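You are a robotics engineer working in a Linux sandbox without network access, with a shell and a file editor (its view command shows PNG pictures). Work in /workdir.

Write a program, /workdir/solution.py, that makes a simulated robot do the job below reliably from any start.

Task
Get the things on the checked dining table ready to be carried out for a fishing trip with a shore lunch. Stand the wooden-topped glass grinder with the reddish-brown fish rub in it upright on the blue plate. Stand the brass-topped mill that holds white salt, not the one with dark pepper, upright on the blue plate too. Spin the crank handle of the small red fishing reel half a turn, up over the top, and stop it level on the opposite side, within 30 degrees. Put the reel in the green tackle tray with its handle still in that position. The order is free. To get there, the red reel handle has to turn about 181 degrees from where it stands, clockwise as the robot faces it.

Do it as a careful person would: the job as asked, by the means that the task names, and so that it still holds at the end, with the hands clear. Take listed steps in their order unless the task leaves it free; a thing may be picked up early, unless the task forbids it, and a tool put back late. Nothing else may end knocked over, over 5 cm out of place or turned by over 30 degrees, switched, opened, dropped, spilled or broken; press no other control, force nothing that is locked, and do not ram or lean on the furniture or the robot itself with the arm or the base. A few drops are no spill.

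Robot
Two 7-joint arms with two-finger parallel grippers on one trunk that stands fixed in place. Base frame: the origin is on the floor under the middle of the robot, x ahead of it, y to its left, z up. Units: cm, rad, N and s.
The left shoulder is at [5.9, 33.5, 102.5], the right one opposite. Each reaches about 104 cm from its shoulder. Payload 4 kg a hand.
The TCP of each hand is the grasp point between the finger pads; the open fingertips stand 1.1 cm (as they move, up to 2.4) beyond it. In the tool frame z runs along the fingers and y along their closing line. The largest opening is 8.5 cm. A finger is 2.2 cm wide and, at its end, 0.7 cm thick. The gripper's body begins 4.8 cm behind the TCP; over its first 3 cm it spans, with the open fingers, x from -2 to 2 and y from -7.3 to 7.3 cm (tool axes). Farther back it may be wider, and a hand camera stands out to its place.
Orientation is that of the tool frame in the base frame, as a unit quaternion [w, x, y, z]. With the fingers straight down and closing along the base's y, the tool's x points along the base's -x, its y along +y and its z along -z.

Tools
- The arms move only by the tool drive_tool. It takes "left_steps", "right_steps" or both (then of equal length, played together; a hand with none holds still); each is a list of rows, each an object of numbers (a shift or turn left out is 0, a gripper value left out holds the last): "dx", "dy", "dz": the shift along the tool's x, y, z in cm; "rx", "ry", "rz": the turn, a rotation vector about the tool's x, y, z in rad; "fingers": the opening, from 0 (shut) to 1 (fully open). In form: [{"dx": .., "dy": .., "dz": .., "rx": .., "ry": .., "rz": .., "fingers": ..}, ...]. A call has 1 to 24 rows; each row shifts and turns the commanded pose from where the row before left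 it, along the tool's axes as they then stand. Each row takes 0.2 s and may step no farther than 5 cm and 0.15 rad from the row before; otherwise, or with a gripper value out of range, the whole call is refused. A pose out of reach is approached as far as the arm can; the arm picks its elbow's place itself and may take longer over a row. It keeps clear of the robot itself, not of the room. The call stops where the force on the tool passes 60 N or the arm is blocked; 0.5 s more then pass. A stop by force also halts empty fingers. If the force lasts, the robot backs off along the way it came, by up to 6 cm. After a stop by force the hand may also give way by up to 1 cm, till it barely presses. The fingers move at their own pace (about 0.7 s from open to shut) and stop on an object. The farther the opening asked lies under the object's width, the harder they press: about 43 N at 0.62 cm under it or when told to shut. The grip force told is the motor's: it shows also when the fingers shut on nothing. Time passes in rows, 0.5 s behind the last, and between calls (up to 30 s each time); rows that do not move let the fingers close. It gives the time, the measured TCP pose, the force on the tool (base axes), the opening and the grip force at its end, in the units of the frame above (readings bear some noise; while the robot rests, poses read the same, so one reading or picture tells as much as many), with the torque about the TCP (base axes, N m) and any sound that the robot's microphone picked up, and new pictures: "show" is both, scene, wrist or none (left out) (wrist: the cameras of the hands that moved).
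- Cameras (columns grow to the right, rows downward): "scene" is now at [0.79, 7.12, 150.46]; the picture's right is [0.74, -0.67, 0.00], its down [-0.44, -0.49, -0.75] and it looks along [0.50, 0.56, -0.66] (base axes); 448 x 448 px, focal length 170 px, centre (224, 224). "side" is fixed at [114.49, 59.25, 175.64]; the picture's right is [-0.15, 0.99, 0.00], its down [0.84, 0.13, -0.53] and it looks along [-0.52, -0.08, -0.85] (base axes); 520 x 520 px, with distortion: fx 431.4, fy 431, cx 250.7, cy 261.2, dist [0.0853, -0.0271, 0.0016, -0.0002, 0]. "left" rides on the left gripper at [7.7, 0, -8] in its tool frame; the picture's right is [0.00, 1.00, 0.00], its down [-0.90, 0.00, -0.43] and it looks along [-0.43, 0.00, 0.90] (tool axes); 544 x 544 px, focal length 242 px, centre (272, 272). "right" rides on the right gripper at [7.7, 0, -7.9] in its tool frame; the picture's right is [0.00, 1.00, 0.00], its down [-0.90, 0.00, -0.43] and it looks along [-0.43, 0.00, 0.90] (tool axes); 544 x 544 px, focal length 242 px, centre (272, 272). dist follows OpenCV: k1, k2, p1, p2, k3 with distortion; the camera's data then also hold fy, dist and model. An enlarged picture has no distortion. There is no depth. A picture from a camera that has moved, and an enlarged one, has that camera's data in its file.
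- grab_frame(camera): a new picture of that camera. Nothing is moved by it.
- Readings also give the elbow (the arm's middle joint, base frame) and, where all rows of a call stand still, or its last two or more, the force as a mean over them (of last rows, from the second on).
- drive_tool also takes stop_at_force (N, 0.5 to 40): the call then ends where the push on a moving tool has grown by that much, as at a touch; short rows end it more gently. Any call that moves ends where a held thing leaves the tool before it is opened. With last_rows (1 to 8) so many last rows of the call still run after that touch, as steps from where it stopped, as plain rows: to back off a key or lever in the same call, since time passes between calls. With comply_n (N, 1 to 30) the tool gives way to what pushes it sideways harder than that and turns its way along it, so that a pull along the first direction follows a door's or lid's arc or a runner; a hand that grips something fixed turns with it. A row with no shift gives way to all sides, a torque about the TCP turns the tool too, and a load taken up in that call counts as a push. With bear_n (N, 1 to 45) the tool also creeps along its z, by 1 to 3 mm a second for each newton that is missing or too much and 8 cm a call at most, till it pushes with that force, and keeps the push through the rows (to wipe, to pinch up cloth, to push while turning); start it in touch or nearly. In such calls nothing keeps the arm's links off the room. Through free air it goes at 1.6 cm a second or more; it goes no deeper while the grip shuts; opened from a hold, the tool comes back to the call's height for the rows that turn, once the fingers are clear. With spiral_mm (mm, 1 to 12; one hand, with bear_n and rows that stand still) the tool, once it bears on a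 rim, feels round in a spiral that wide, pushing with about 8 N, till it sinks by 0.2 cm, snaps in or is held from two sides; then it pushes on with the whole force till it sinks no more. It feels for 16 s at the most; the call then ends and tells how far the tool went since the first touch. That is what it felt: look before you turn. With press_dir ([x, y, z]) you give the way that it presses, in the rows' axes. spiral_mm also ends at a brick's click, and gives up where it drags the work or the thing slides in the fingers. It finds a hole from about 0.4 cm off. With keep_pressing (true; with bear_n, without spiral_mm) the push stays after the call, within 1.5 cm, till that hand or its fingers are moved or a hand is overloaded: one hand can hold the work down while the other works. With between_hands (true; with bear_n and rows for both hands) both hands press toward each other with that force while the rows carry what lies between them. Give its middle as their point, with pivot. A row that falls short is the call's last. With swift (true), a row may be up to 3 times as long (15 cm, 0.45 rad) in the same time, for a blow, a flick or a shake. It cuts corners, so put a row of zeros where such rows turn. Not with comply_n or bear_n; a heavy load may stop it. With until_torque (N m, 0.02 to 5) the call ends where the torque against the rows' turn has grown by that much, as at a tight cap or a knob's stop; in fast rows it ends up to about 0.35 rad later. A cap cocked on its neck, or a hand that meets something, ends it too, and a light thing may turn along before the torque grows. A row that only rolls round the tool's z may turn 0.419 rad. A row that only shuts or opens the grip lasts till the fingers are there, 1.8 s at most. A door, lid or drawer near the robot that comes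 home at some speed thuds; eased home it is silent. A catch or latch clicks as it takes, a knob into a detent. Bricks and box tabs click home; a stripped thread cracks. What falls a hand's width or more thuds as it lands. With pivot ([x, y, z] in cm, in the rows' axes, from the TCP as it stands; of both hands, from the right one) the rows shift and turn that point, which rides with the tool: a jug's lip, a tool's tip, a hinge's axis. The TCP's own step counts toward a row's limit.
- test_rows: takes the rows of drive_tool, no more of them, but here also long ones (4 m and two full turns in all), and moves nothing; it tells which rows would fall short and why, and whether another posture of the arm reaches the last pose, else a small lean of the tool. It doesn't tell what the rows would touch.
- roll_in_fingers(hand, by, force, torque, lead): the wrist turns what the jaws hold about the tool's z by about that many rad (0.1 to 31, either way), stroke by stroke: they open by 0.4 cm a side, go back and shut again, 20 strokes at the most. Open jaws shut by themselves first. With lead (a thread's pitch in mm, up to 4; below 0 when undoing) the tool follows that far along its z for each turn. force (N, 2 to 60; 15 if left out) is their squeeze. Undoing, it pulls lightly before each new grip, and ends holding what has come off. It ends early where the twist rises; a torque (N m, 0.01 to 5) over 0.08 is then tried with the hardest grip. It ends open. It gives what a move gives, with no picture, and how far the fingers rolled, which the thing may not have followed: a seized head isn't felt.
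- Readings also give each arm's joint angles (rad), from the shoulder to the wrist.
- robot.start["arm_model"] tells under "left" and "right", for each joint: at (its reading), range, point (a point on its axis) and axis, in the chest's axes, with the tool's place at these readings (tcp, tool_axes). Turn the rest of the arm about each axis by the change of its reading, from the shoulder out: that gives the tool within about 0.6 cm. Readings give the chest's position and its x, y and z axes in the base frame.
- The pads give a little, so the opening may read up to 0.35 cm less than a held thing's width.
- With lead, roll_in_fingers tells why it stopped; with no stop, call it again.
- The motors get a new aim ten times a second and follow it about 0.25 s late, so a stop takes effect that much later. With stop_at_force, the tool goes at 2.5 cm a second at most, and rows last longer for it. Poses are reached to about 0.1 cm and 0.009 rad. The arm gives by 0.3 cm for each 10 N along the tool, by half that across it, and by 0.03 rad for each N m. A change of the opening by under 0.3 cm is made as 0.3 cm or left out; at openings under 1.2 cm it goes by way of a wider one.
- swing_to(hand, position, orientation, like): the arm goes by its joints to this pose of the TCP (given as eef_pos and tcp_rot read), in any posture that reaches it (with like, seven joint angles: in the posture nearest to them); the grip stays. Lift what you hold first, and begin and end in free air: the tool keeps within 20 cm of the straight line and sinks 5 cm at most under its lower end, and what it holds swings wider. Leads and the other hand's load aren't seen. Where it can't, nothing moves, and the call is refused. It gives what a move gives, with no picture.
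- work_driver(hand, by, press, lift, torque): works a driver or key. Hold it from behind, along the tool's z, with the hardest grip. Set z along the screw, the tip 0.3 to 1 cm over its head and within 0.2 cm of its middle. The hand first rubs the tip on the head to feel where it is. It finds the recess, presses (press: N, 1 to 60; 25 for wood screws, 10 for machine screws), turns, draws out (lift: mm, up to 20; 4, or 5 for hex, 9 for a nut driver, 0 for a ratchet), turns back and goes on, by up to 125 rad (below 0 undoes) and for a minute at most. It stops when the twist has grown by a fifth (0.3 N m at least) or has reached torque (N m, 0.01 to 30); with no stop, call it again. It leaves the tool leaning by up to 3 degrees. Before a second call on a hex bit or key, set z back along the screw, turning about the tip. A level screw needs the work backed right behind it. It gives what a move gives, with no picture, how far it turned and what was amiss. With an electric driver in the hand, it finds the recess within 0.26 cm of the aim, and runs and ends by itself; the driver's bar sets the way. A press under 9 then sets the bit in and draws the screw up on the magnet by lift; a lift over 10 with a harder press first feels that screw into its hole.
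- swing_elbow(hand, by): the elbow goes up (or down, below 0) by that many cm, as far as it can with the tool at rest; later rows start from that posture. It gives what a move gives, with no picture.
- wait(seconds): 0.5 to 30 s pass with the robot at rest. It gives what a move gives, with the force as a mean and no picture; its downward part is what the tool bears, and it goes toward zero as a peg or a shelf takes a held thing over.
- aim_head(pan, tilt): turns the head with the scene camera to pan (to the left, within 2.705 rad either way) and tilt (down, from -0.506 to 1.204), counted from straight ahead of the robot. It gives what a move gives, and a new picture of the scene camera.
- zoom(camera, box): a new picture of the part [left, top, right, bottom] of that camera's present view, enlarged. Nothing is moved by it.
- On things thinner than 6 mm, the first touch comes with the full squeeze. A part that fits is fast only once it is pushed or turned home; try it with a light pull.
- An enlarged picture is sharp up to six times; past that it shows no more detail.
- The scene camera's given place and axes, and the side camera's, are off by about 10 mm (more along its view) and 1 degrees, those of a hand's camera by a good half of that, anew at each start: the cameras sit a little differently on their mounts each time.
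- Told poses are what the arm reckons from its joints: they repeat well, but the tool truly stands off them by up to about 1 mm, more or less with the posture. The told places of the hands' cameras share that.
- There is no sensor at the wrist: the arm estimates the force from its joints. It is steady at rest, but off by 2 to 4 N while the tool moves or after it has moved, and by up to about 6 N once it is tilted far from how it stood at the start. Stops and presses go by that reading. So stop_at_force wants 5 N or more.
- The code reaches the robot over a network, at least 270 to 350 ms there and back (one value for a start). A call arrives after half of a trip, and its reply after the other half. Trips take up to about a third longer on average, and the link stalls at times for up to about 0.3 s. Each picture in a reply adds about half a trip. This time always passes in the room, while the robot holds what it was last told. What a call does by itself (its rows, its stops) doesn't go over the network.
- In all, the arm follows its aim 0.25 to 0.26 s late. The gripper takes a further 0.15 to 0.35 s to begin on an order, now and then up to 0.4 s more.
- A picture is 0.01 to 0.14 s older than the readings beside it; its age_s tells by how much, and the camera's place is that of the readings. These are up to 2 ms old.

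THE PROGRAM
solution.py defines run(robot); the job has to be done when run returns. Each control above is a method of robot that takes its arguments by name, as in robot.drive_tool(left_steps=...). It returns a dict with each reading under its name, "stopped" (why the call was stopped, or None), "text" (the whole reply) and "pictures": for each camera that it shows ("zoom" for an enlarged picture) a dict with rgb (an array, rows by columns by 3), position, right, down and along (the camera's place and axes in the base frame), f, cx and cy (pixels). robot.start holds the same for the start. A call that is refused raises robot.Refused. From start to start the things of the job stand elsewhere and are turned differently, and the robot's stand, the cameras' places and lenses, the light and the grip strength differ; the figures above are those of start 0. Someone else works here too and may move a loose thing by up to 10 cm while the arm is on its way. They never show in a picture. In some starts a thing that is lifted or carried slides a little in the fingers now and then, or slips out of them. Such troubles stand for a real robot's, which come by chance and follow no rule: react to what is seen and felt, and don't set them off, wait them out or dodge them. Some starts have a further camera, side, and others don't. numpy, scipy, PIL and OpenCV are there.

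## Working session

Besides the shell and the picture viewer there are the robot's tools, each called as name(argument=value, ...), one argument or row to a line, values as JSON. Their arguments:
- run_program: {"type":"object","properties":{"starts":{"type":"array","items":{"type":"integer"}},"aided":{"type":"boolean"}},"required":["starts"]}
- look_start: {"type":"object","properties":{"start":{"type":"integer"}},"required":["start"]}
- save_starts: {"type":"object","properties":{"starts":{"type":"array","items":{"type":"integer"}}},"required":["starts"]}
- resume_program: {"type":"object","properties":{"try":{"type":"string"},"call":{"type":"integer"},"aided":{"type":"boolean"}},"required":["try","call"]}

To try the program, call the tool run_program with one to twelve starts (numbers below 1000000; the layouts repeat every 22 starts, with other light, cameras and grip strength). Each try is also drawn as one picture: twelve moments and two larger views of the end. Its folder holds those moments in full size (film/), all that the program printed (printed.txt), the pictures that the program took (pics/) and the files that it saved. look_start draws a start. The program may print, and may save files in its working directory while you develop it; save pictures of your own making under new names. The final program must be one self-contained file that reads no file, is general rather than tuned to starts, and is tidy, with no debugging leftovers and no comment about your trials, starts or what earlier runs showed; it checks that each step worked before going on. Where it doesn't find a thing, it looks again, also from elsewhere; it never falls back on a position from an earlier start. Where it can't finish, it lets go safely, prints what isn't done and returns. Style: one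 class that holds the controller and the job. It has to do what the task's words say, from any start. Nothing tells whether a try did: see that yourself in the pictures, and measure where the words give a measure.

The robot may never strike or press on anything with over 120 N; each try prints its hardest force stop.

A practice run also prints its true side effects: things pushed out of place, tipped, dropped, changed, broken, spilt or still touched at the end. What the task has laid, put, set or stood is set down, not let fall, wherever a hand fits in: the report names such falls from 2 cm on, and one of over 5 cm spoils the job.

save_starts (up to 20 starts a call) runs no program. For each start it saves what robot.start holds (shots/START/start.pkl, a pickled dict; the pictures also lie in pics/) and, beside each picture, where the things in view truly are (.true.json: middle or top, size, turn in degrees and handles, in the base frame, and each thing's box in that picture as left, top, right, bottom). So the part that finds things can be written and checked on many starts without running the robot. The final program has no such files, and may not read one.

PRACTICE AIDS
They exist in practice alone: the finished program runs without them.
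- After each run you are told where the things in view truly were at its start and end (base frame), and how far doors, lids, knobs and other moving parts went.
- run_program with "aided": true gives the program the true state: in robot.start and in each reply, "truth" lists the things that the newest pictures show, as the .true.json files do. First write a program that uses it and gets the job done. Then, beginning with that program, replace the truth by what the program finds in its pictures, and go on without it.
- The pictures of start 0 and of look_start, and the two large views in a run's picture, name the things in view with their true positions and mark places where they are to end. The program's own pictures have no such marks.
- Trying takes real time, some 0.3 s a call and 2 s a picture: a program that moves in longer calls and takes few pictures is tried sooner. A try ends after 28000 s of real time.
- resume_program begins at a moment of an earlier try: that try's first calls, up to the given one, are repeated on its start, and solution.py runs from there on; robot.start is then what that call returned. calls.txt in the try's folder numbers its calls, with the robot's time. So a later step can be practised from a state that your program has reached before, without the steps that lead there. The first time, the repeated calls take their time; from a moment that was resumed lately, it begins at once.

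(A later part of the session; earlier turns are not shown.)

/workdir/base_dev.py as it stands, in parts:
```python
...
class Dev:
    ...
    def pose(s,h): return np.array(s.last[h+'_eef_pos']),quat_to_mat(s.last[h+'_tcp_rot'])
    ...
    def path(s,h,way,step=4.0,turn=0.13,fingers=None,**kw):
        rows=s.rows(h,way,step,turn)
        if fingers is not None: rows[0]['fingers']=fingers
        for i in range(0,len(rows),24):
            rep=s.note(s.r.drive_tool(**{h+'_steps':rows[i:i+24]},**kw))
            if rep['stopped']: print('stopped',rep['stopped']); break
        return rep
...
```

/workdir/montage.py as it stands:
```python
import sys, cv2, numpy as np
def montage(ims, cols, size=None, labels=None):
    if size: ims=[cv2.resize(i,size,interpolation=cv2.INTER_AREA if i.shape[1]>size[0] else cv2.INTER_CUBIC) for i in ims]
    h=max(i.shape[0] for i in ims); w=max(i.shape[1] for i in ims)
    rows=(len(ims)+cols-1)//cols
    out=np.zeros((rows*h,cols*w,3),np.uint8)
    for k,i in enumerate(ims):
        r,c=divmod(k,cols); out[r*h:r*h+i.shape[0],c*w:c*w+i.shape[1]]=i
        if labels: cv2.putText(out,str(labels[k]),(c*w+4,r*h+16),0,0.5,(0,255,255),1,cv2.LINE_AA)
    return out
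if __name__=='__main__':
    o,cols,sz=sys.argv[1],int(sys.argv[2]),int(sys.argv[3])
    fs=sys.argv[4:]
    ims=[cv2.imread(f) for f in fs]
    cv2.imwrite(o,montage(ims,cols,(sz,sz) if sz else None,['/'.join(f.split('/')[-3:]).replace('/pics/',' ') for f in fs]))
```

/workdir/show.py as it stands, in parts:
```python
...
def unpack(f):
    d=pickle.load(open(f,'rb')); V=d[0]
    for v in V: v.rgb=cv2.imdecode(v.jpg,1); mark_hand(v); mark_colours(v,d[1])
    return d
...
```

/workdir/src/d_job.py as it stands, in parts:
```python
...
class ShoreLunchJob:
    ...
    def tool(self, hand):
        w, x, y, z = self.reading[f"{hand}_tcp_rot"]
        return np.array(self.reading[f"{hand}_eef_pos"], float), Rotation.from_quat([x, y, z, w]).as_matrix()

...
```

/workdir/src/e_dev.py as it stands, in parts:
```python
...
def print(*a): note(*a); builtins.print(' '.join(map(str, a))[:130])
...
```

```bash
cd /workdir && cat src/d_job.py; cat src/e_dev.py
```

```text
# ---------------------------------------------------------------- the job

class ShoreLunchJob:
    """Surveys the table with the hand cameras, then does each step and checks it by sight."""

    def __init__(self, robot):
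        self.robot = robot
        self.reading = robot.start
        self.direction = 0.8 * robot.start["head pan, tilt"][0]
        self.mounts = self.cloth = self.crank_goal = self.load = None
        self.things = {}
        self.clutter = np.zeros((0, 3))
        self.failed_grasps = []

    # ------------------------------------------------------------ moving

    def call(self, control, **arguments):
        try:
            reply = getattr(self.robot, control)(**arguments)
        except self.robot.Refused as refusal:
            raise Trouble(f"{control} was refused: {refusal}") from refusal
        if "left_eef_pos" in reply:
            self.reading = reply
        return reply

    def tool(self, hand):
        w, x, y, z = self.reading[f"{hand}_tcp_rot"]
        return np.array(self.reading[f"{hand}_eef_pos"], float), Rotation.from_quat([x, y, z, w]).as_matrix()

    def gap(self, hand):
        return self.reading[f"{hand}_finger_gap"]

    def rows(self, hand, poses):
        steps = [compose(inverse(a), b) for a, b in zip([self.tool(hand)] + poses, poses)]
        return [dict(zip(("dx", "dy", "dz", "rx", "ry", "rz"), map(float, (*shift, *turn_of(rotation)))))
                for shift, rotation in steps]

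    def drive(self, hand, route, pace, opening=None, **options):
        """Follow the route. Returns why the robot stopped early, if it did."""
        rows = self.rows(hand, trace(self.tool(hand), route, *pace))
        if opening is not None:
            rows[0]["fingers"] = opening / FULL_OPENING
        for first in range(0, len(rows), 24):
            stopped = self.call("drive_tool", **{f"{hand}_steps": rows[first:first + 24]}, **options)["stopped"]
            if stopped:
                return stopped
        return None

    def move(self, hand, route, pace=BRISK, **options):
        """Follow the route and insist on getting to its end."""
        stopped = self.drive(hand, route, pace, **options)
        if stopped or not close(self.tool(hand), route[-1], 1.5, 0.08):
            raise Trouble(f"the {hand} hand didn't get there ({stopped or 'out of reach'})")

    def reaches(self, hand, route):
        poses = trace(self.tool(hand), route, 400, 1.5)
        return "fall short" not in self.call("test_rows", **{f"{hand}_steps": self.rows(hand, poses)[:24]})["text"]

    def set_fingers(self, hand, opening):
        self.call("drive_tool", **{f"{hand}_steps": [{"fingers": min(opening / FULL_OPENING, 1.0)}]})

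    def park(self, hand):
        """Raise the empty hand and bring the arm out of the way, into its usual posture."""
        position, rotation = self.tool(hand)
        if position[2] < USUAL_TABLE_HEIGHT + 20:
            self.drive(hand, [backed((position, rotation), np.clip(USUAL_TABLE_HEIGHT + 20 - position[2], 0, 9))], CAREFUL)
        self.drive(hand, [raised(hand, self.tool(hand), USUAL_TABLE_HEIGHT + 34)], BRISK, opening=FULL_OPENING)
        position, rotation = survey_poses(hand, self.direction)[0]
        azimuth = heading_of(position - WRIST_TO_TCP * rotation[:, 2] - SHOULDERS[hand])
        x, y, z, w = Rotation.from_matrix(rotation).as_quat()
        try:
            self.call("swing_to", hand=hand, position=position.tolist(), orientation=[float(v) for v in (w, x, y, z)],
                      like=[float(-azimuth if hand == "left" else azimuth), 0.4, 0.0, 1.6, 0.0, 0.3, 0.0])
        except Trouble:
            self.drive(hand, [(position, rotation)], BRISK)

    def clear(self, working=None):
        """Park each arm but the working one, unless it is parked."""
        for hand in HANDS:
            if hand != working and np.linalg.norm(self.tool(hand)[0] - survey_poses(hand, self.direction)[0][0]) > 2:
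                self.park(hand)

    # ------------------------------------------------------------ looking

    def picture(self, hand):
        picture = self.call("grab_frame", camera=hand)["pictures"][hand]
        return make_view(hand, picture, self.tool(hand), self.gap(hand))

    def prepare(self, view):
        remount(view, self.mounts[view.camera])
        mark_hand(view)
        mark_colours(view, self.cloth)
        return view

    def look(self, hand):
        return self.prepare(self.picture(hand))

    def survey(self, aside):
        """Look over the table with both hands, turned aside by that much, and find everything on it anew."""
        views = []
        for hand in HANDS:
            self.clear()
            for pose in survey_poses(hand, self.direction + aside)[::-1]:
                self.drive(hand, [pose], BRISK)
                views.append(self.picture(hand))
        if self.mounts is None:
            self.mounts, self.cloth = calibrate(views)
        views = [self.prepare(view) for view in views]
        found = find_all(views, self.cloth)
        self.things = {}
        for k, thing in enumerate(sorted(found, key=lambda thing: -likeness(views, thing, found))):
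            if thing.kind not in self.things and likeness(views, thing, found) > 0:
                self.things[thing.kind] = thing
            elif thing.kind in ("mill", "grinder"):
                self.things[f"other {k}"] = thing
        found = list(self.things.values())
        grid = plane_grid((-40, -130), (135, 135), 0.5, self.cloth.z)
        heights = ndimage.grey_opening(carve_heights(views, self.cloth, grid, found), 3)[::2, ::2]
        stands = [placed(thing.pose, lathe((3, -0.3), (5.5, -0.3))) for thing in found
                  if thing.kind != "reel" and lowest(thing) > self.cloth.z + 1]
        self.clutter = np.concatenate([grid[::2, ::2][heights >= z] + z * UP for z in np.arange(1.5, 26)] + stands)

    def others(self, name):
        return [thing for key, thing in self.things.items() if key != name]

    def scene(self, without):
        """What the hand has to keep clear of while it handles the thing of that name."""
        points = [placed(thing.pose, SOLIDS[thing.kind]) for thing in self.others(without)]
        nowhere = np.zeros((1, 3))
        return SimpleNamespace(table_z=self.cloth.z, known=cKDTree(np.concatenate(points + [nowhere])),
                               clutter=cKDTree(np.r_[self.clutter, nowhere]))

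    def track(self, name, views, leeway=1.5):
        """Fit the thing to new views; it has to be about where it was believed to be."""
        before = self.things[name]
        thing = refine(views, before, level_freedoms(before), self.others(name), 0.6)
        self.log("track", name, before, thing, views)
        if thing.quality < 0.3 or apart(thing.pose[0], before.pose[0]) > leeway:
            raise Trouble(f"the {name} isn't where it was expected")
        self.things[name] = thing
        return thing

    def log(self, *what):
        pass

    # ------------------------------------------------------------ where things go

    def spots_in(self, container, name, hand):
        """Costs and poses for the thing on the plate or in the tray, beside what is there already."""
        base = self.things[container]
        floor = base.pose[0] + FLOOR_HEIGHTS[container] * UP
        yaws = [turn(angle * UP) for angle in np.radians(range(0, 360, 12))]
        if container == "tray":
            spots = [(0.1 * np.linalg.norm(offset), (floor + base.pose[1] @ offset, yaw))
                     for offset, yaw in product(box((-5, -2.5, 0, 2.5, 5), (-2, 0, 2), (0,)), yaws)]
            margins = [np.min(TRAY_HALF_INSIDE - np.abs(placed(compose(inverse(base.pose), pose), SOLIDS["reel"])[:, :2]))
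                       for _, pose in spots]
            return [(cost + 3 * np.exp(-margin), pose) for (cost, pose), margin in zip(spots, margins) if margin > 0.7]
        radii = {"grinder": 2.4, "mill": 3.5}
        outward = heading_of(floor - SHOULDERS[hand])
        there = [other for other in self.others(name) if other.kind in radii and holds(base, other.pose[0])]
        spots = []
        for angle in np.radians(range(-180, 180, 15)):
            point = floor + (PLATE_FLAT_RADIUS - 0.7 - radii[name]) * level(outward + angle)
            room = min((apart(point, other.pose[0]) - radii[other.kind] - radii[name] for other in there), default=None)
            if room is None and abs(angle) < 0.6:
                spots += [(3 * angle ** 2, (point, yaw)) for yaw in yaws]
            elif room is not None and room > 0.5:
                spots += [(6 * np.exp(-room / 0.6), (point, yaw)) for yaw in yaws]
        return spots

    def free_spots(self, name, hand):
        """Costs and poses for the thing on bare cloth, with room all round and within easy reach.

        A thing that lies on its side may also be laid there as it is, top towards the robot, to be righted from there.
        """
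        thing, scene = self.things[name], self.scene(name)
        points = plane_grid((-40, -130), (135, 135), 3.0, self.cloth.z).reshape(-1, 3)
        points = points[on_cloth(self.cloth, points, -0.4)]
        room, ways = room_at(scene, points), np.linspace(thing.pose[0][None], points, 10)
        costs = ((np.linalg.norm((points - SHOULDERS[hand])[:, :2], axis=1) - 62) / 8) ** 2 + 40 * np.exp(-room / 4)
        costs += (0.02 + 0.2 * np.mean(room_at(scene, ways) < 4.5, axis=0)) * np.linalg.norm(ways[-1] - ways[0], axis=1)
        for other in self.others(name):
            costs[[other.kind in FLOOR_HEIGHTS and apart(other.pose[0], point) < 14 for point in points]] = np.inf
        spots = []
        for k, angle in product([k for k in np.argsort(costs)[:6] if room[k] > 7], np.radians(range(0, 360, 20))):
            outward = np.cos(angle - heading_of(points[k] - SHOULDERS[hand]))
            spots.append((costs[k] + abs(outward), (points[k], turn(angle * UP))))
            if not upright(thing):
                lying = turn((angle - heading_of(thing.pose[1][:, 2])) * UP) @ thing.pose[1]
                rise = -lowest(changed(thing, pose=(np.zeros(3), lying)))
                spots.append((costs[k] + 18 + 10 * outward, (points[k] + rise * UP, lying)))
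        return [spot for spot in spots if np.isfinite(spot[0])]

    def spots(self, name, destination, hand):
        return self.free_spots(name, hand) if destination is None else self.spots_in(destination, name, hand)

    # ------------------------------------------------------------ picking and placing

    def plan_transfer(self, name, destination):
        """Choose the hand and the grasp with which the thing can be both taken and set down; None if there are none."""
        thing, scene, grasps = self.things[name], self.scene(name), grasps_of(self.things[name])
        options = []
        for hand in HANDS:
            costs = np.array([grasp.cost + 3 * sum(close(grasp.pose, pose, 1.5, 0.25) for pose in self.failed_grasps)
                              for grasp in grasps])
            for opening in {grasp.opening for grasp in grasps}:
                alike = [k for k, grasp in enumerate(grasps) if grasp.opening == opening]
                costs[alike] += visit_costs(scene, hand, [grasps[k].pose for k in alike], opening, HOVER)
            spots = self.spots(name, destination, hand)
            for k in np.argsort(costs)[:min(90, np.isfinite(costs).sum())]:
                grip = compose(inverse(grasps[k].pose), thing.pose)
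                options += [changed(grasps[k], cost=costs[k] + cost, hand=hand, grip=grip, put=put)
                            for cost, put in put_options(scene, hand, grip, grasps[k].width, spots)[:1]]
        for plan in sorted(options, key=lambda option: option.cost)[:25]:
            route = carry_route(scene, plan.hand, lifted(plan.pose), shifted(plan.put, 1.5 * UP), thing, plan.grip, plan.width)
            if route is not None:
                self.clear(plan.hand)
                way_in = travel_route(scene, plan.hand, self.tool(plan.hand), backed(plan.pose, HOVER))
                if self.reaches(plan.hand, way_in + [plan.pose] + route + [plan.put, backed(plan.put, HOVER)]):
                    return plan
        return None

    def pick(self, name, plan):
        """Go in on the thing, correcting by sight, and grip it."""
        hand, scene = plan.hand, self.scene(name)
        self.move(hand, travel_route(scene, hand, self.tool(hand), backed(plan.pose, HOVER)), opening=plan.opening)
        for distance in (4.5, 0.0):
            thing = self.track(name, [self.look(hand)])
            grasp = compose(thing.pose, inverse(plan.grip))
            self.move(hand, [backed(grasp, distance + 3), backed(grasp, distance)], CAREFUL, stop_at_force=12)
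        self.track(name, [self.look(hand)], leeway=1.0)
        self.set_fingers(hand, 0)
        if abs(self.gap(hand) - plan.width) > 0.7:
            raise Trouble(f"the fingers didn't close on the {name}")
        view = self.look(hand)
        seen = refine([view], thing, [sliding(axis) for axis in np.eye(3)], self.others(name), 0.4)
        grip = compose(inverse(view.tool), thing.pose)
        self.load = SimpleNamespace(name=name, hand=hand, grip=(grip[0] * [1, 0, 1] + plan.grip[0] * [0, 1, 0], grip[1]),
                                    seen=compose(inverse(view.tool), seen.pose), quality=seen.quality, slid=0.0)

    def load_has_slid(self, view):
        """See how the held thing sits in the fingers now, and tell whether that has changed."""
        load, (_, axes) = self.load, view.tool
        before = changed(self.things[load.name], pose=compose(view.tool, load.seen))
        windows = cut_windows([view], before, [], 1.5)
        fit = max((sliding(UP)(before, -drop) for drop in np.arange(0, 6, 0.5)), key=lambda trial: agreement(windows, trial))
        fit = refine([view], fit, [sliding(UP)], reach=0.25)
        if fit.quality < load.quality - 0.2:
            fit = refine([view], fit, [sliding(UP), sliding(np.cross(UP, axes[:, 1])), spinning(axes[:, 1], inverse(load.seen)[0])])
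        self.log("load", load.name, before, fit, [view])
        if self.gap(load.hand) < 2.5 or fit.quality < 0.25:
            raise Trouble(f"the {load.name} has slipped from the fingers")
        seen = compose(inverse(view.tool), fit.pose)
        slid = not close(load.seen, seen, 0.6, 0.15)
        if slid:
            change = compose(inverse(load.seen), seen)
            load.grip, load.seen, load.quality = compose(load.grip, change), seen, fit.quality
            load.slid += np.linalg.norm(change[0])
        self.things[load.name] = changed(before, pose=compose(view.tool, load.grip))
        return slid

    def container_has_moved(self, name, view, insist):
        """Check the plate or the tray, if enough of it is in view, and take what stands in it along."""
        before, others = self.things[name], self.others(name)
        if not insist and sample(view, view.open, parts_of(before)[0][1][None]).mean() < 0.3:
< truncated lines 267-290 >
...p, width)
            if route is not None and self.reaches(hand, route + [put, backed(put, HOVER)]):
                return put, trace(here, route[:-1], 0.9, 0.08)
        raise Trouble(f"there is no way to set the {name} down")

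    def deliver(self, destination):
        """Carry the load low and in short legs, watching how it sits, and set it down.

        A load that has slid far is set down early, on bare cloth, to be gripped afresh.
        """
        load = self.load
        self.move(load.hand, [lifted(self.tool(load.hand))], CAREFUL)
        put, ahead = None, []
        for _ in range(80):
            view = self.look(load.hand)
            changes = self.load_has_slid(view)
            if destination is not None and put is not None:
                changes |= self.container_has_moved(destination, view, insist=not ahead)
            scene = self.scene(load.name)
            room = room_below(scene, view.tool, self.things[load.name], load.grip)
            over_cloth = floor_under(view.tool[0], 0, self.others(load.name)) == 0 and room > 1.0
            if load.slid > 1.5 and over_cloth:
                return self.set_down(lowered(scene, view.tool, self.things[load.name], load.grip))
            if changes or put is None:
                put, ahead = self.plan_delivery(destination)
            elif not ahead:
                return self.set_down(put)
            count = 1 + sum(np.cumsum([apart(a[0], b[0]) for a, b in zip(ahead, ahead[1:])]) < min(room + 1.8, 7))
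            self.move(load.hand, ahead[:count], CAREFUL)
            ahead = ahead[count:]
        raise Trouble(f"the {load.name} doesn't get to its place")

    def set_down(self, put):
        """Lower the load until it bears, let go, draw back and see that it stands."""
        name, hand, grip = self.load.name, self.load.hand, self.load.grip
        height = self.tool(hand)[0][2] - put[0][2]
        if height < 1.3 or not self.drive(hand, [shifted(put, height * UP), shifted(put, 1.2 * UP)], (0.5, 0.05), stop_at_force=7):
            stopped = self.drive(hand, [shifted(put, -1.5 * UP)], CREEPING, stop_at_force=6)
            self.log("down", name, stopped, self.tool(hand)[0][2] - put[0][2])
        self.things[name] = changed(self.things[name], pose=compose(put, grip))
        self.set_fingers(hand, self.gap(hand) + RELEASE)
        self.load = None
        self.move(hand, [backed(self.tool(hand), HOVER)], CAREFUL)
        self.track(name, [self.look(hand)], leeway=2.5)

    def transfer(self, name, destination):
        """Bring the thing towards the plate, the tray or (None) a free spot. Returns False if no way is found."""
        plan = self.plan_transfer(name, destination)
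        self.log("plan", name, destination, plan)
        if plan is not None:
            self.failed_grasps.append(plan.pose)
            self.pick(name, plan)
            self.failed_grasps.pop()
            self.deliver(destination)
        return plan is not None

    # ------------------------------------------------------------ the crank

    def plan_cranking(self):
        reel, scene = self.things["reel"], self.scene("reel")
        plans = [plan for hand in HANDS for plan in stroke_plans(scene, hand, reel, self.crank_goal)]
        for plan in sorted(plans, key=lambda option: option.cost)[:25]:
            poses = [knob_grasp(reel, crank, lean, plan.pitch, plan.side)
                     for crank, lean in product(np.linspace(reel.crank, self.crank_goal, 3), plan.leans)]
            self.clear(plan.hand)
            way_in = travel_route(scene, plan.hand, self.tool(plan.hand), backed(poses[1], KNOB_HOVER))
            if plan.cost < 8 and self.reaches(plan.hand, way_in + poses):
                return plan
        return None

    def turn_crank(self):
        """Pinch the knob and roll the hand round the crank's axis, stroke by stroke. Returns False if there is no room."""
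        plan = self.plan_cranking()
        self.log("crank plan", plan)
        if plan is None:
            return False
        hand, (first, last) = plan.hand, plan.leans

        def at(lean, crank=None):
            reel = self.things["reel"]
            return knob_grasp(reel, reel.crank if crank is None else crank, lean, plan.pitch, plan.side)

        self.move(hand, travel_route(self.scene("reel"), hand, self.tool(hand), backed(at(last), HOVER)), opening=KNOB_OPENING)
        self.track("reel", [self.look(hand)])
        self.move(hand, [backed(at(last), KNOB_HOVER)], CAREFUL)
        for _ in range(10):
            views = [self.look(hand)]
            self.move(hand, [backed(at(lean), KNOB_HOVER) for lean in np.linspace(last, first, 5)[1:]])
            views.append(self.look(hand))
            reel = find_crank(views, self.track("reel", views), self.others("reel"), sides=(0,))
            self.log("crank", "reel", reel)
            if reel.knob_quality < 0.15:
                raise Trouble("the knob isn't to be seen")
            self.things["reel"] = reel
            remaining = self.crank_goal - reel.crank
            if abs(remaining) < 0.17:
                most_upright = at(np.clip(0, first, last))
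                self.move(hand, [backed(most_upright, KNOB_HOVER), backed(most_upright, HOVER)], CAREFUL)
                return True
            stroke = remaining / max(np.ceil(abs(remaining) / (last - first) - 0.15), 1)
            start = (first + last - stroke) / 2
            self.move(hand, [backed(at(start), KNOB_HOVER), backed(at(start), 2.5)], CAREFUL)
            self.move(hand, [at(start)], CAREFUL, stop_at_force=10)
            self.set_fingers(hand, KNOB_WIDTH - 0.45)
            self.log("knob", self.gap(hand), self.reading[f"{hand}_grip_force"])
            if self.gap(hand) > KNOB_WIDTH + 0.5:
                raise Trouble("the fingers closed on more than the knob")
            self.move(hand, [at(start + part, reel.crank + part) for part in np.linspace(0, stroke, 13)[1:]], CAREFUL)
            self.log("stroke", stroke, self.reading[f"{hand}_force"])
            self.set_fingers(hand, KNOB_OPENING)
            self.things["reel"] = changed(reel, crank=reel.crank + stroke)
            self.move(hand, [backed(self.tool(hand), KNOB_HOVER)], CAREFUL)
        raise Trouble("the crank doesn't follow")

    # ------------------------------------------------------------ the steps

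    def stands(self, name):
        """Whether the thing stands flat on the table, the plate or the tray's floor."""
        if name not in self.things or not upright(self.things[name]):
            return False
        foot = self.things[name].pose[0]
        return abs(foot[2] - floor_under(foot, self.cloth.z, self.others(name))) < 0.5

    def rests_in(self, name, container):
        return self.stands(name) and container in self.things and holds(self.things[container], self.things[name].pose[0])

    def cranked(self):
        leeway = 0.3 if self.rests_in("reel", "tray") else 0.2
        return self.stands("reel") and abs(self.things["reel"].crank - self.crank_goal) < leeway

    def undone(self):
        checks = {"the grinder isn't on the plate": self.rests_in("grinder", "plate"),
                  "the salt mill isn't on the plate": self.rests_in("mill", "plate"),
                  "the reel's handle isn't turned": self.cranked(),
                  "the reel isn't in the tray": self.rests_in("reel", "tray")}
        return [text for text, done in checks.items() if not done]

    def bring(self, name, container):
        """Bring the thing into its container, by way of a free spot if no grasp serves both ends."""
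        for _ in range(5):
            if name not in self.things or container not in self.things or self.rests_in(name, container):
                return
            if not (self.transfer(name, container) or self.transfer(name, None)):
                return

    def wind(self):
        """Turn the crank to its goal; where the hand has no room for that, move the reel to a free spot first."""
        for _ in range(5):
            if self.cranked() or not (self.turn_crank() or self.transfer("reel", None)):
                return

    def work(self):
        """Do what is left to do. A reel that has fallen is only stood up again: it needs a new look after that."""
        self.bring("grinder", "plate")
        self.bring("mill", "plate")
        if self.stands("reel"):
            self.wind()
            if self.cranked():
                self.bring("reel", "tray")
        elif "reel" in self.things:
            self.transfer("reel", None)

    def still_holding(self):
        if self.load is not None:
            self.set_fingers(self.load.hand, 0)
        return self.load is not None and self.gap(self.load.hand) > 2.5

    def let_go(self):
        """Set down whatever a hand still holds, and open the fingers."""
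        if self.still_holding():
            try:
                self.deliver(None)
            except Trouble as trouble:
                print(f"Setting it down on the spot, since {trouble}.")
        if self.still_holding():
            tool = self.tool(self.load.hand)
            self.drive(self.load.hand, [shifted(tool, (self.cloth.z + 3 - tool[0][2]) * UP)], CREEPING, stop_at_force=6)
        self.load = None
        for hand in HANDS:
            if self.gap(hand) < FULL_OPENING - 0.3:
                self.set_fingers(hand, max(self.gap(hand) + RELEASE, KNOB_OPENING))

    def run(self):
        for aside in (0.0, 0.0, 0.15, -0.15) * 3:
            try:
                self.let_go()
                self.survey(aside)
                if self.crank_goal is None and "reel" in self.things:
                    self.crank_goal = np.pi if np.cos(self.things["reel"].crank) > 0 else 0.0
                self.log("survey")
                if not self.undone():
                    break
                self.work()
            except Trouble as trouble:
                print(f"Looking anew, since {trouble}.")
        try:
            self.let_go()
            self.clear()
        except Trouble as trouble:
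            print(f"The arms stay where they are, since {trouble}.")
        print("Not done: " + "; ".join(self.undone()) + "." if self.undone() else "All is done.")


def run(robot):
    ShoreLunchJob(robot).run()


# ---------------------------------------------------------------- development only
import pickle, time as _time, builtins
_LOG = open('log.txt', 'w')
def note(*a): builtins.print(*a, file=_LOG, flush=True)
def print(*a): note(*a); builtins.print(' '.join(map(str, a))[:130])
class DevJob(ShoreLunchJob):
    truth = {}
    n = 0
    low = (999,)
    NAMES={'plate':'enamel plate','tray':'sorting tray','mill':'brass salt mill','grinder':'spice grinder','reel':'casting reel'}
    def call(self, control, **a):
        reply = super().call(control, **a)
        self.n += 1
        for h in HANDS:
            if h + '_elbow' in reply and reply[h + '_elbow'][2] < self.low[0]: self.low = (reply[h + '_elbow'][2], self.n, h, reply[h + '_elbow'])
        for t in reply.get('truth') or []: self.truth[t['name']] = t
        if reply.get('stopped') and 'as much as was asked' not in reply['stopped']: note('  #%d stopped:' % self.n, str(reply['stopped'])[:150])
        if 'fall short' in reply['text'] or 'out of reach' in reply['text']:
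            note('  #%d' % self.n, [l[:130] for l in reply['text'].split('\n') if 'fall short' in l or 'out of reach' in l])
        return reply
    def err(self, name, t):
        s = '%s q %.2f' % (np.round(t.pose[0], 1), t.quality)
        if t.kind in ('reel','tray'): s += ' yaw %.0f' % np.degrees(heading_of(t.pose[1][:, 1]) - np.pi / 2)
        if not upright(t): s += ' TIPPED p%.0f r%.0f' % tuple(Rotation.from_matrix(t.pose[1]).as_euler('ZXY', degrees=True)[1:])
        if t.crank is not None: s += ' crank %.0f kq %.2f' % (np.degrees(t.crank), t.knob_quality)
        T = self.truth.get(self.NAMES.get(name))
        if T:
            s += ' ERR %s' % np.round(t.pose[0] - np.r_[T['centre'][:2], T['foot_top_z'][0]], 2)
            if name == 'reel' and 'red reel handle' in self.truth: s += ' true %.0f' % (self.truth['red reel handle'].get('now') - 89)
        return s
    def keep(self, tag, views, *more):
        slim = [SimpleNamespace(**{k: v for k, v in vars(view).items() if k not in ('tint', 'colours', 'open', 'rgb')}, jpg=cv2.imencode('.png', view.rgb)[1]) for view in views]
        pickle.dump((slim, self.cloth, dict(self.things), dict(self.truth), *more), open('%03d_%s.pkl' % (self.n, tag), 'wb'))
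    def prepare(self, view):
        self.recent = (getattr(self, 'recent', []) + [view])[-14:]
        return super().prepare(view)
    def log(self, what, *a):
        head = '#%d %.0fs %s' % (self.n, self.reading['time'], what)
        if what == 'track':
            note(head, a[0], self.err(a[0], a[2]), 'moved %.2f' % apart(a[1].pose[0], a[2].pose[0])); self.keep('track_' + a[0], a[3], a[1], a[2])
        elif what == 'crank':
            note(head, self.err(a[0], a[1]))
        elif what == 'load':
            tool = a[3][0].tool; d = np.linalg.norm(a[2].pose[0] - a[1].pose[0])
            if d > 0.55 or a[2].quality < 0.35:
                (print if d > 0.6 else note)(head, a[0], 'shift %s turn %s' % (np.round((a[2].pose[0] - a[1].pose[0]), 1), np.round(np.degrees(turn_of(a[2].pose[1] @ a[1].pose[1].T) @ tool[1]))), 'gap %.2f' % a[3][0].gap, self.err(a[0], a[2]))
            self.keep('load_' + a[0], a[3], a[1], a[2])
        elif what == 'container':
            if a[2].quality < 0.45 or apart(a[1].pose[0], a[2].pose[0]) > 0.6: note(head, a[0], self.err(a[0], a[2]), 'unmoved %.2f moved %.2f' % (a[4], apart(a[1].pose[0], a[2].pose[0])))
        elif what == 'survey':
            note(head, 'clutter', len(self.clutter))
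            for n, t in self.things.items():
                if not n.startswith('other') or t.kind not in ('mill', 'grinder'): note('     ', n, self.err(n, t))
            missing = [k for k in SEARCHES if k not in self.things]
            if missing: print(head, 'MISSING', missing)
            self.keep('survey', self.recent, self.clutter, self.mounts)
        elif what == 'plan' and a[2] is not None:
            p = a[2]; d = lambda P: '%s tilt %.0f head %.0f' % (np.round(P[0], 1), np.degrees(np.arccos(-P[1][2, 2])), np.degrees(heading_of(P[1][:, 2])))
            note(head, a[0], a[1], p.hand, 'cost %.1f w %.1f' % (p.cost, p.width), d(p.pose), '->', d(p.put))
        elif what == 'crank plan' and a[0] is not None:
            p = a[0]; note(head, p.hand, 'cost %.1f pitch %.0f side %d' % (p.cost, np.degrees(p.pitch), p.side), np.round(np.degrees(p.leans)))
        else:
            note(head, *[np.round(x, 2) if isinstance(x, (float, np.ndarray)) else str(x)[:20] for x in a])


def run(robot):
    job = DevJob(robot)
    if robot.start["time"] > 5: job.crank_goal = np.pi; job.direction = 0.75 if robot.start["head pan, tilt"][0] > 0.5 else 0.0
    job.run()
    print("lowest elbow", job.low)
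```

```bash
cd /workdir && sed -n 260,295p src/d_job.py; ls runs/027_start79 | head -80; head -60 runs/027_start79/log.txt
```

```text
        self.things[load.name] = changed(before, pose=compose(view.tool, load.grip))
        return slid

    def container_has_moved(self, name, view, insist):
        """Check the plate or the tray, if enough of it is in view, and take what stands in it along."""
        before, others = self.things[name], self.others(name)
        if not insist and sample(view, view.open, parts_of(before)[0][1][None]).mean() < 0.3:
            return False
        unmoved = quality(cut_windows([view], before, others, 2.5), before)
        fit = refine([view], before, level_freedoms(before), others, 0.6)
        self.log("container", name, before, fit, [view], unmoved)
        if fit.quality < SEARCHES[before.kind][4]:
            found = find_kind([view], self.cloth, before.kind, others, near=before.pose[0])
            if not found and insist:
                raise Trouble(f"the {name} isn't where it was expected")
            fit = found[0] if found else changed(before, quality=unmoved)
        if fit.quality < unmoved + 0.15 or apart(fit.pose[0], before.pose[0]) < 0.8:
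            return False
        for key, thing in self.things.items():
            if key == name or holds(before, thing.pose[0]):
                self.things[key] = changed(thing, pose=compose(compose(fit.pose, inverse(before.pose)), thing.pose))
        return True

    def plan_delivery(self, destination):
        """The tool pose for setting the load down, and the small steps that lead to just over it."""
        name, hand, grip = self.load.name, self.load.hand, self.load.grip
        scene, here, width = self.scene(name), self.tool(hand), self.gap(hand)
        options = put_options(scene, hand, grip, width, self.spots(name, destination, hand))
        options.sort(key=lambda option: option[0] + 0.3 * np.linalg.norm(turn_of(option[1][1] @ here[1].T)))
        for _, put in options[:12]:
            route = carry_route(scene, hand, here, shifted(put, 1.5 * UP), self.things[name], grip, width)
            if route is not None and self.reaches(hand, route + [put, backed(put, HOVER)]):
                return put, trace(here, route[:-1], 0.9, 0.08)
        raise Trouble(f"there is no way to set the {name} down")

    def deliver(self, destination):
032_survey.pkl
035_track_grinder.pkl
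037_track_grinder.pkl
039_track_grinder.pkl
043_load_grinder.pkl
046_load_grinder.pkl
048_load_grinder.pkl
050_load_grinder.pkl
052_load_grinder.pkl
054_load_grinder.pkl
056_load_grinder.pkl
061_track_grinder.pkl
064_track_mill.pkl
066_track_mill.pkl
068_track_mill.pkl
072_load_mill.pkl
075_load_mill.pkl
077_load_mill.pkl
079_load_mill.pkl
114_survey.pkl
117_track_reel.pkl
119_track_reel.pkl
153_survey.pkl
156_track_reel.pkl
158_track_reel.pkl
160_track_reel.pkl
164_load_reel.pkl
167_load_reel.pkl
169_load_reel.pkl
171_load_reel.pkl
173_load_reel.pkl
175_load_reel.pkl
177_load_reel.pkl
179_load_reel.pkl
181_load_reel.pkl
186_track_reel.pkl
189_track_reel.pkl
193_track_reel.pkl
202_track_reel.pkl
211_track_reel.pkl
220_track_reel.pkl
229_track_reel.pkl
238_track_reel.pkl
247_track_reel.pkl
256_track_reel.pkl
260_track_reel.pkl
262_track_reel.pkl
264_track_reel.pkl
268_load_reel.pkl
271_load_reel.pkl
273_load_reel.pkl
275_load_reel.pkl
277_load_reel.pkl
279_load_reel.pkl
281_load_reel.pkl
283_load_reel.pkl
285_load_reel.pkl
287_load_reel.pkl
289_load_reel.pkl
294_track_reel.pkl
328_survey.pkl
358_survey.pkl
386_survey.pkl
416_survey.pkl
448_survey.pkl
478_survey.pkl
506_survey.pkl
536_survey.pkl
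568_survey.pkl
calls.txt
film
film.png
log.txt
pics
printed.txt
solution.py
#32 55s survey clutter 4842
      tray [ 69.3 -23.9  76. ] q 0.93 yaw -244 ERR [-0.02 -0.09 -0.05]
      plate [66.1 36.1 76. ] q 0.62 ERR [ 0.11 -0.14 -0.05]
      reel [ 91.6 -16.1  76. ] q 0.75 yaw 16 crank -5 kq 0.56 ERR [-0.11 -0.09 -0.05] true -0
      mill [99.1 31.8 77.7] q 0.66 ERR [ 0.29 -0.21 -0.27]
      grinder [79.5 15.2 76. ] q 0.77 ERR [ 0.06 -0.18 -0.05]
#33 55s plan grinder plate left cost 0.3 w 4.8 [79.2 15.3 82.1] tilt 57 head -20 -> [70.  36.1 82.6] tilt 57 head 28
#35 90s track grinder [79.5 15.2 76. ] q 0.71 ERR [ 0.1  -0.18 -0.05] moved 0.04
#37 94s track grinder [79.6 15.3 76. ] q 0.74 ERR [ 0.25 -0.11 -0.05] moved 0.17
#39 97s track grinder [79.6 15.3 76. ] q 0.82 ERR [ 0.21 -0.11 -0.05] moved 0.04
#58 122s down grinder stopped in row 10 (l 0.02
#61 126s track grinder [70.1 36.3 76.5] q 0.80 ERR [ 0.13 -0.09 -0.05] moved 0.11
#62 126s plan mill plate left cost 2.3 w 6.9 [98.8 31.9 81.8] tilt 63 head -20 -> [63.  35.  80.5] tilt 63 head 40
#64 132s track mill [99.1 31.9 77.7] q 0.68 ERR [ 0.33 -0.13 -0.27] moved 0.08
#66 136s track mill [99.  31.9 77.7] q 0.62 ERR [ 0.18 -0.09 -0.27] moved 0.15
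#68 140s track mill [98.9 31.8 77.7] q 0.50 ERR [ 0.07 -0.24 -0.27] moved 0.19
  #80 stopped: stopped in row 3 (left hand): the held thing left the tool; the commanded pose is now the measured one
Looking anew, since the left hand didn't get there (stopped in row 3 (left hand): the held thing left the tool; the commanded pose is now the measured one).
#114 207s survey clutter 6810
      tray [ 69.3 -23.9  76. ] q 0.94 yaw -244 ERR [-0.04 -0.07 -0.05]
      plate [66.1 36.  76. ] q 0.61 ERR [ 0.09 -0.2  -0.05]
      reel [ 91.6 -16.1  76. ] q 0.75 yaw 15 crank -8 kq 0.56 ERR [-0.11 -0.09 -0.05] true -0
      grinder [70.1 36.2 76.5] q 0.79 ERR [ 0.11 -0.16 -0.05]
#114 207s survey MISSING ['mill']
#114 207s crank plan None
#115 207s plan reel None right cost 5.9 w 5.5 [ 90.  -16.5  82.6] tilt 30 head 15 -> [ 65.3 -59.4  82.6] tilt 30 head -100
#117 242s track reel [ 91.7 -16.1  76. ] q 0.78 yaw 14 crank -8 kq 0.68 ERR [-0.03 -0.13 -0.05] true -0 moved 0.08
#119 246s track reel [ 90.9 -16.1  76. ] q -0.01 yaw 12 crank -8 kq -0.00 ERR [ 0.22  6.97 -0.05] true -5 moved 0.75
Looking anew, since the reel isn't where it was expected.
#153 299s survey clutter 5479
      tray [ 69.2 -23.9  76. ] q 0.92 yaw -244 ERR [-0.05 -0.06 -0.05]
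      plate [66. 36. 76.] q 0.62 ERR [ 0.03 -0.17 -0.05]
      reel [ 90.6 -23.2  76. ] q 0.74 yaw 33 crank -8 kq 0.52 ERR [-0.08 -0.12 -0.05] true -5
      grinder [70.1 36.3 76.5] q 0.76 ERR [ 0.11 -0.09 -0.05]
#153 299s survey MISSING ['mill']
#153 299s crank plan None
#154 299s plan reel None right cost 5.0 w 5.5 [ 89.2 -24.1  82.6] tilt 30 head 33 -> [ 66.7 -59.1  82.6] tilt 30 head 40
#156 333s track reel [ 90.7 -23.2  76. ] q 0.76 yaw 32 crank -8 kq 0.63 ERR [-0.04 -0.08 -0.05] true -5 moved 0.05
#158 337s track reel [ 90.7 -23.2  76. ] q 0.84 yaw 32 crank -8 kq 0.67 ERR [ 0.04 -0.08 -0.05] true -5 moved 0.08
#160 340s track reel [ 90.7 -23.1  76. ] q 0.84 yaw 33 crank -8 kq 0.00 ERR [ 0.04 -0.04 -0.05] true -5 moved 0.04
#183 375s down reel stopped in row 10 (r -0.01
#186 378s track reel [ 65.  -67.1  76. ] q 0.76 yaw 40 crank -8 kq 0.63 ERR [-0.06 -0.08 -0.05] true -5 moved 0.08
#187 378s crank plan right cost 3.9 pitch 0 side -1 [-60. -24.]
#189 383s track reel [ 65.  -67.2  76. ] q 0.78 yaw 40 crank -8 kq 0.54 ERR [-0.06 -0.22 -0.05] true -5 moved 0.15
#193 389s track reel [ 65.  -67.4  76. ] q 0.68 yaw 39 crank -8 kq 0.60 ERR [-0.06 -0.37 -0.05] true -5 moved 0.15
#193 389s crank [ 65.  -67.3  76. ] q 0.68 yaw 39 crank -7 kq 0.65 ERR [-0.06 -0.34 -0.05] true -5
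#196 394s knob 1.44 17.7
#197 398s stroke 0.55 [-0.8, -0.1, 0.3]
#202 403s track reel [ 65.  -67.7  76. ] q 0.75 yaw 37 crank 24 kq 0.54 ERR [-0.16 -0.65 -0.05] true 18 moved 0.41
#202 403s crank [ 65.  -67.7  76. ] q 0.75 yaw 37 crank 22 kq 0.58 ERR [-0.16 -0.57 -0.05] true 18
#205 409s knob 1.48 17.6
#206 413s stroke 0.55 [-2.2, 0.3, -0.9]
#211 419s track reel [ 65.2 -67.8  76. ] q 0.75 yaw 37 crank 54 kq 0.22 ERR [-0.15 -0.62 -0.05] true 29 moved 0.19
#211 419s crank [ 65.2 -67.6  76. ] q 0.78 yaw 41 crank 31 kq 0.59 ERR [-0.15 -0.4  -0.05] true 29
#214 425s knob 1.48 18.7
#215 428s stroke 0.65 [-2.8, -2.6, 2.2]
#220 434s track reel [ 65.3 -67.6  76. ] q 0.76 yaw 39 crank 68 kq 0.55 ERR [ 0.   -0.44 -0.05] true 59 moved 0.15
#220 434s crank [ 65.3 -67.5  76. ] q 0.77 yaw 41 crank 60 kq 0.60 ERR [ 0.   -0.29 -0.05] true 59
#223 440s knob 1.44 17.2
#224 443s stroke 0.52 [-1.0, -2.6, 4.3]
```

```bash
cd /workdir && sed -n 55,120p runs/027_start79/calls.txt | cut -c1-200; cat show.py; cat dbg9.py
```

```text
55 116.6 s drive_tool
56 117.0 s grab_frame
57 119.2 s drive_tool
58 121.9 s drive_tool
59 123.5 s drive_tool
60 125.8 s drive_tool
61 126.1 s grab_frame
62 128.3 s test_rows
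63 131.8 s drive_tool
64 132.1 s grab_frame
65 136.5 s drive_tool
66 136.8 s grab_frame
67 139.7 s drive_tool
68 140.0 s grab_frame
69 142.3 s drive_tool
70 142.6 s grab_frame
71 144.6 s drive_tool
72 144.9 s grab_frame
73 146.8 s test_rows
74 149.4 s drive_tool
75 149.6 s grab_frame
76 151.4 s drive_tool
77 151.7 s grab_frame
78 154.1 s drive_tool
79 154.4 s grab_frame
80 156.1 s drive_tool
81 157.1 s drive_tool
82 158.1 s drive_tool
83 159.7 s drive_tool
84 161.3 s drive_tool
85 163.2 s drive_tool
86 166.1 s swing_to
87 169.9 s drive_tool
88 170.2 s grab_frame
89 172.1 s drive_tool
90 172.4 s grab_frame
91 175.5 s drive_tool
92 175.8 s grab_frame
93 178.2 s drive_tool
94 178.4 s grab_frame
95 180.6 s drive_tool
96 180.9 s grab_frame
97 182.9 s drive_tool
98 183.2 s grab_frame
99 186.1 s drive_tool
100 186.4 s grab_frame
101 189.7 s drive_tool
102 190.0 s grab_frame
103 191.9 s drive_tool
104 192.2 s grab_frame
105 195.4 s drive_tool
106 195.7 s grab_frame
107 198.6 s drive_tool
108 198.9 s grab_frame
109 201.0 s drive_tool
110 201.3 s grab_frame
111 203.5 s drive_tool
112 203.8 s grab_frame
113 206.7 s drive_tool
114 207.0 s grab_frame
115 237.5 s test_rows
116 242.1 s drive_tool
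117 242.4 s grab_frame
118 246.2 s drive_tool
119 246.4 s grab_frame
120 248.1 s drive_tool
import sys,pickle,glob
from solution import *
from montage import montage
from builtins import print
def unpack(f):
    d=pickle.load(open(f,'rb')); V=d[0]
    for v in V: v.rgb=cv2.imdecode(v.jpg,1); mark_hand(v); mark_colours(v,d[1])
    return d
def overlay(v,things,cols=((0,255,255),(0,255,0))):
    im=v.rgb[...,::-1].copy()
    for t,c in zip(things,cols):
        for _,P in parts_of(t):
            cv2.polylines(im,[cv2.convexHull(np.round(np.clip(project(v,P),-3000,3000)*16).astype(np.int32))],True,c,1,cv2.LINE_AA,4)
    return im
if __name__=='__main__':
    ims=[];lab=[]
    for f in sys.argv[3:]:
        d=unpack(f)
        for v in d[0]: ims.append(overlay(v,d[4:6] if 'survey' not in f else [])); lab.append(f[5:])
    s=int(sys.argv[2]); cv2.imwrite('v/d.png',montage(ims,int(sys.argv[1]),(s,s),lab))
import sys
from show import *
V,cloth,things,truth=unpack(sys.argv[1])[:4]
found=find_all(V,cloth)
for t in found: print(t.kind,np.round(t.pose[0],1),'%.2f %.2f'%(t.quality,likeness(V,t,found)))
for n,T in truth.items():
    if 'centre' in T: print(n,T['centre'])
```

```bash
cd /workdir && python show.py 3 480 runs/027_start79/068_track_mill.pkl runs/027_start79/072_load_mill.pkl runs/027_start79/075_load_mill.pkl runs/027_start79/077_load_mill.pkl runs/027_start79/079_load_mill.pkl; cat > /tmp/h.py <<'E'
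import sys
sys.path.insert(0,'/workdir')
from show import *
for f in sys.argv[1:]:
    d=unpack(f); v=d[0][0]
    print(f, np.round(v.tool[0],1), np.round(d[5].pose[0],1), round(d[5].quality,2), [ (n,T.get('centre'),T.get('foot_top_z')) for n,T in d[3].items() if 'salt' in n])
E
python /tmp/h.py runs/027_start79/07*_load_mill.pkl
```

```text
runs/027_start79/072_load_mill.pkl [98.1 32.3 83.2] [98.2 32.2 79.8] 0.64 [('brass salt mill', [98.2, 32.3, 84.2], [79.4, 88.9]), ('salt grinder', [101.2, 21.4, 81.8], [76.0, 87.7])]
runs/027_start79/075_load_mill.pkl [96.4 33.1 89. ] [96.6 33.1 85.6] 0.67 [('brass salt mill', [96.6, 33.1, 90.1], [85.3, 94.8]), ('salt grinder', [101.2, 21.4, 81.8], [76.0, 87.7])]
runs/027_start79/077_load_mill.pkl [94.2 34.2 89. ] [94.3 34.2 85.5] 0.69 [('brass salt mill', [94.3, 34.3, 90.0], [85.2, 94.7]), ('salt grinder', [101.2, 21.4, 81.8], [76.0, 87.7])]
runs/027_start79/079_load_mill.pkl [91.7 35.4 88.9] [91.8 35.4 85.4] 0.8 [('brass salt mill', [91.8, 35.4, 89.9], [85.1, 94.6]), ('salt grinder', [101.2, 21.4, 81.8], [76.0, 87.7])]
```

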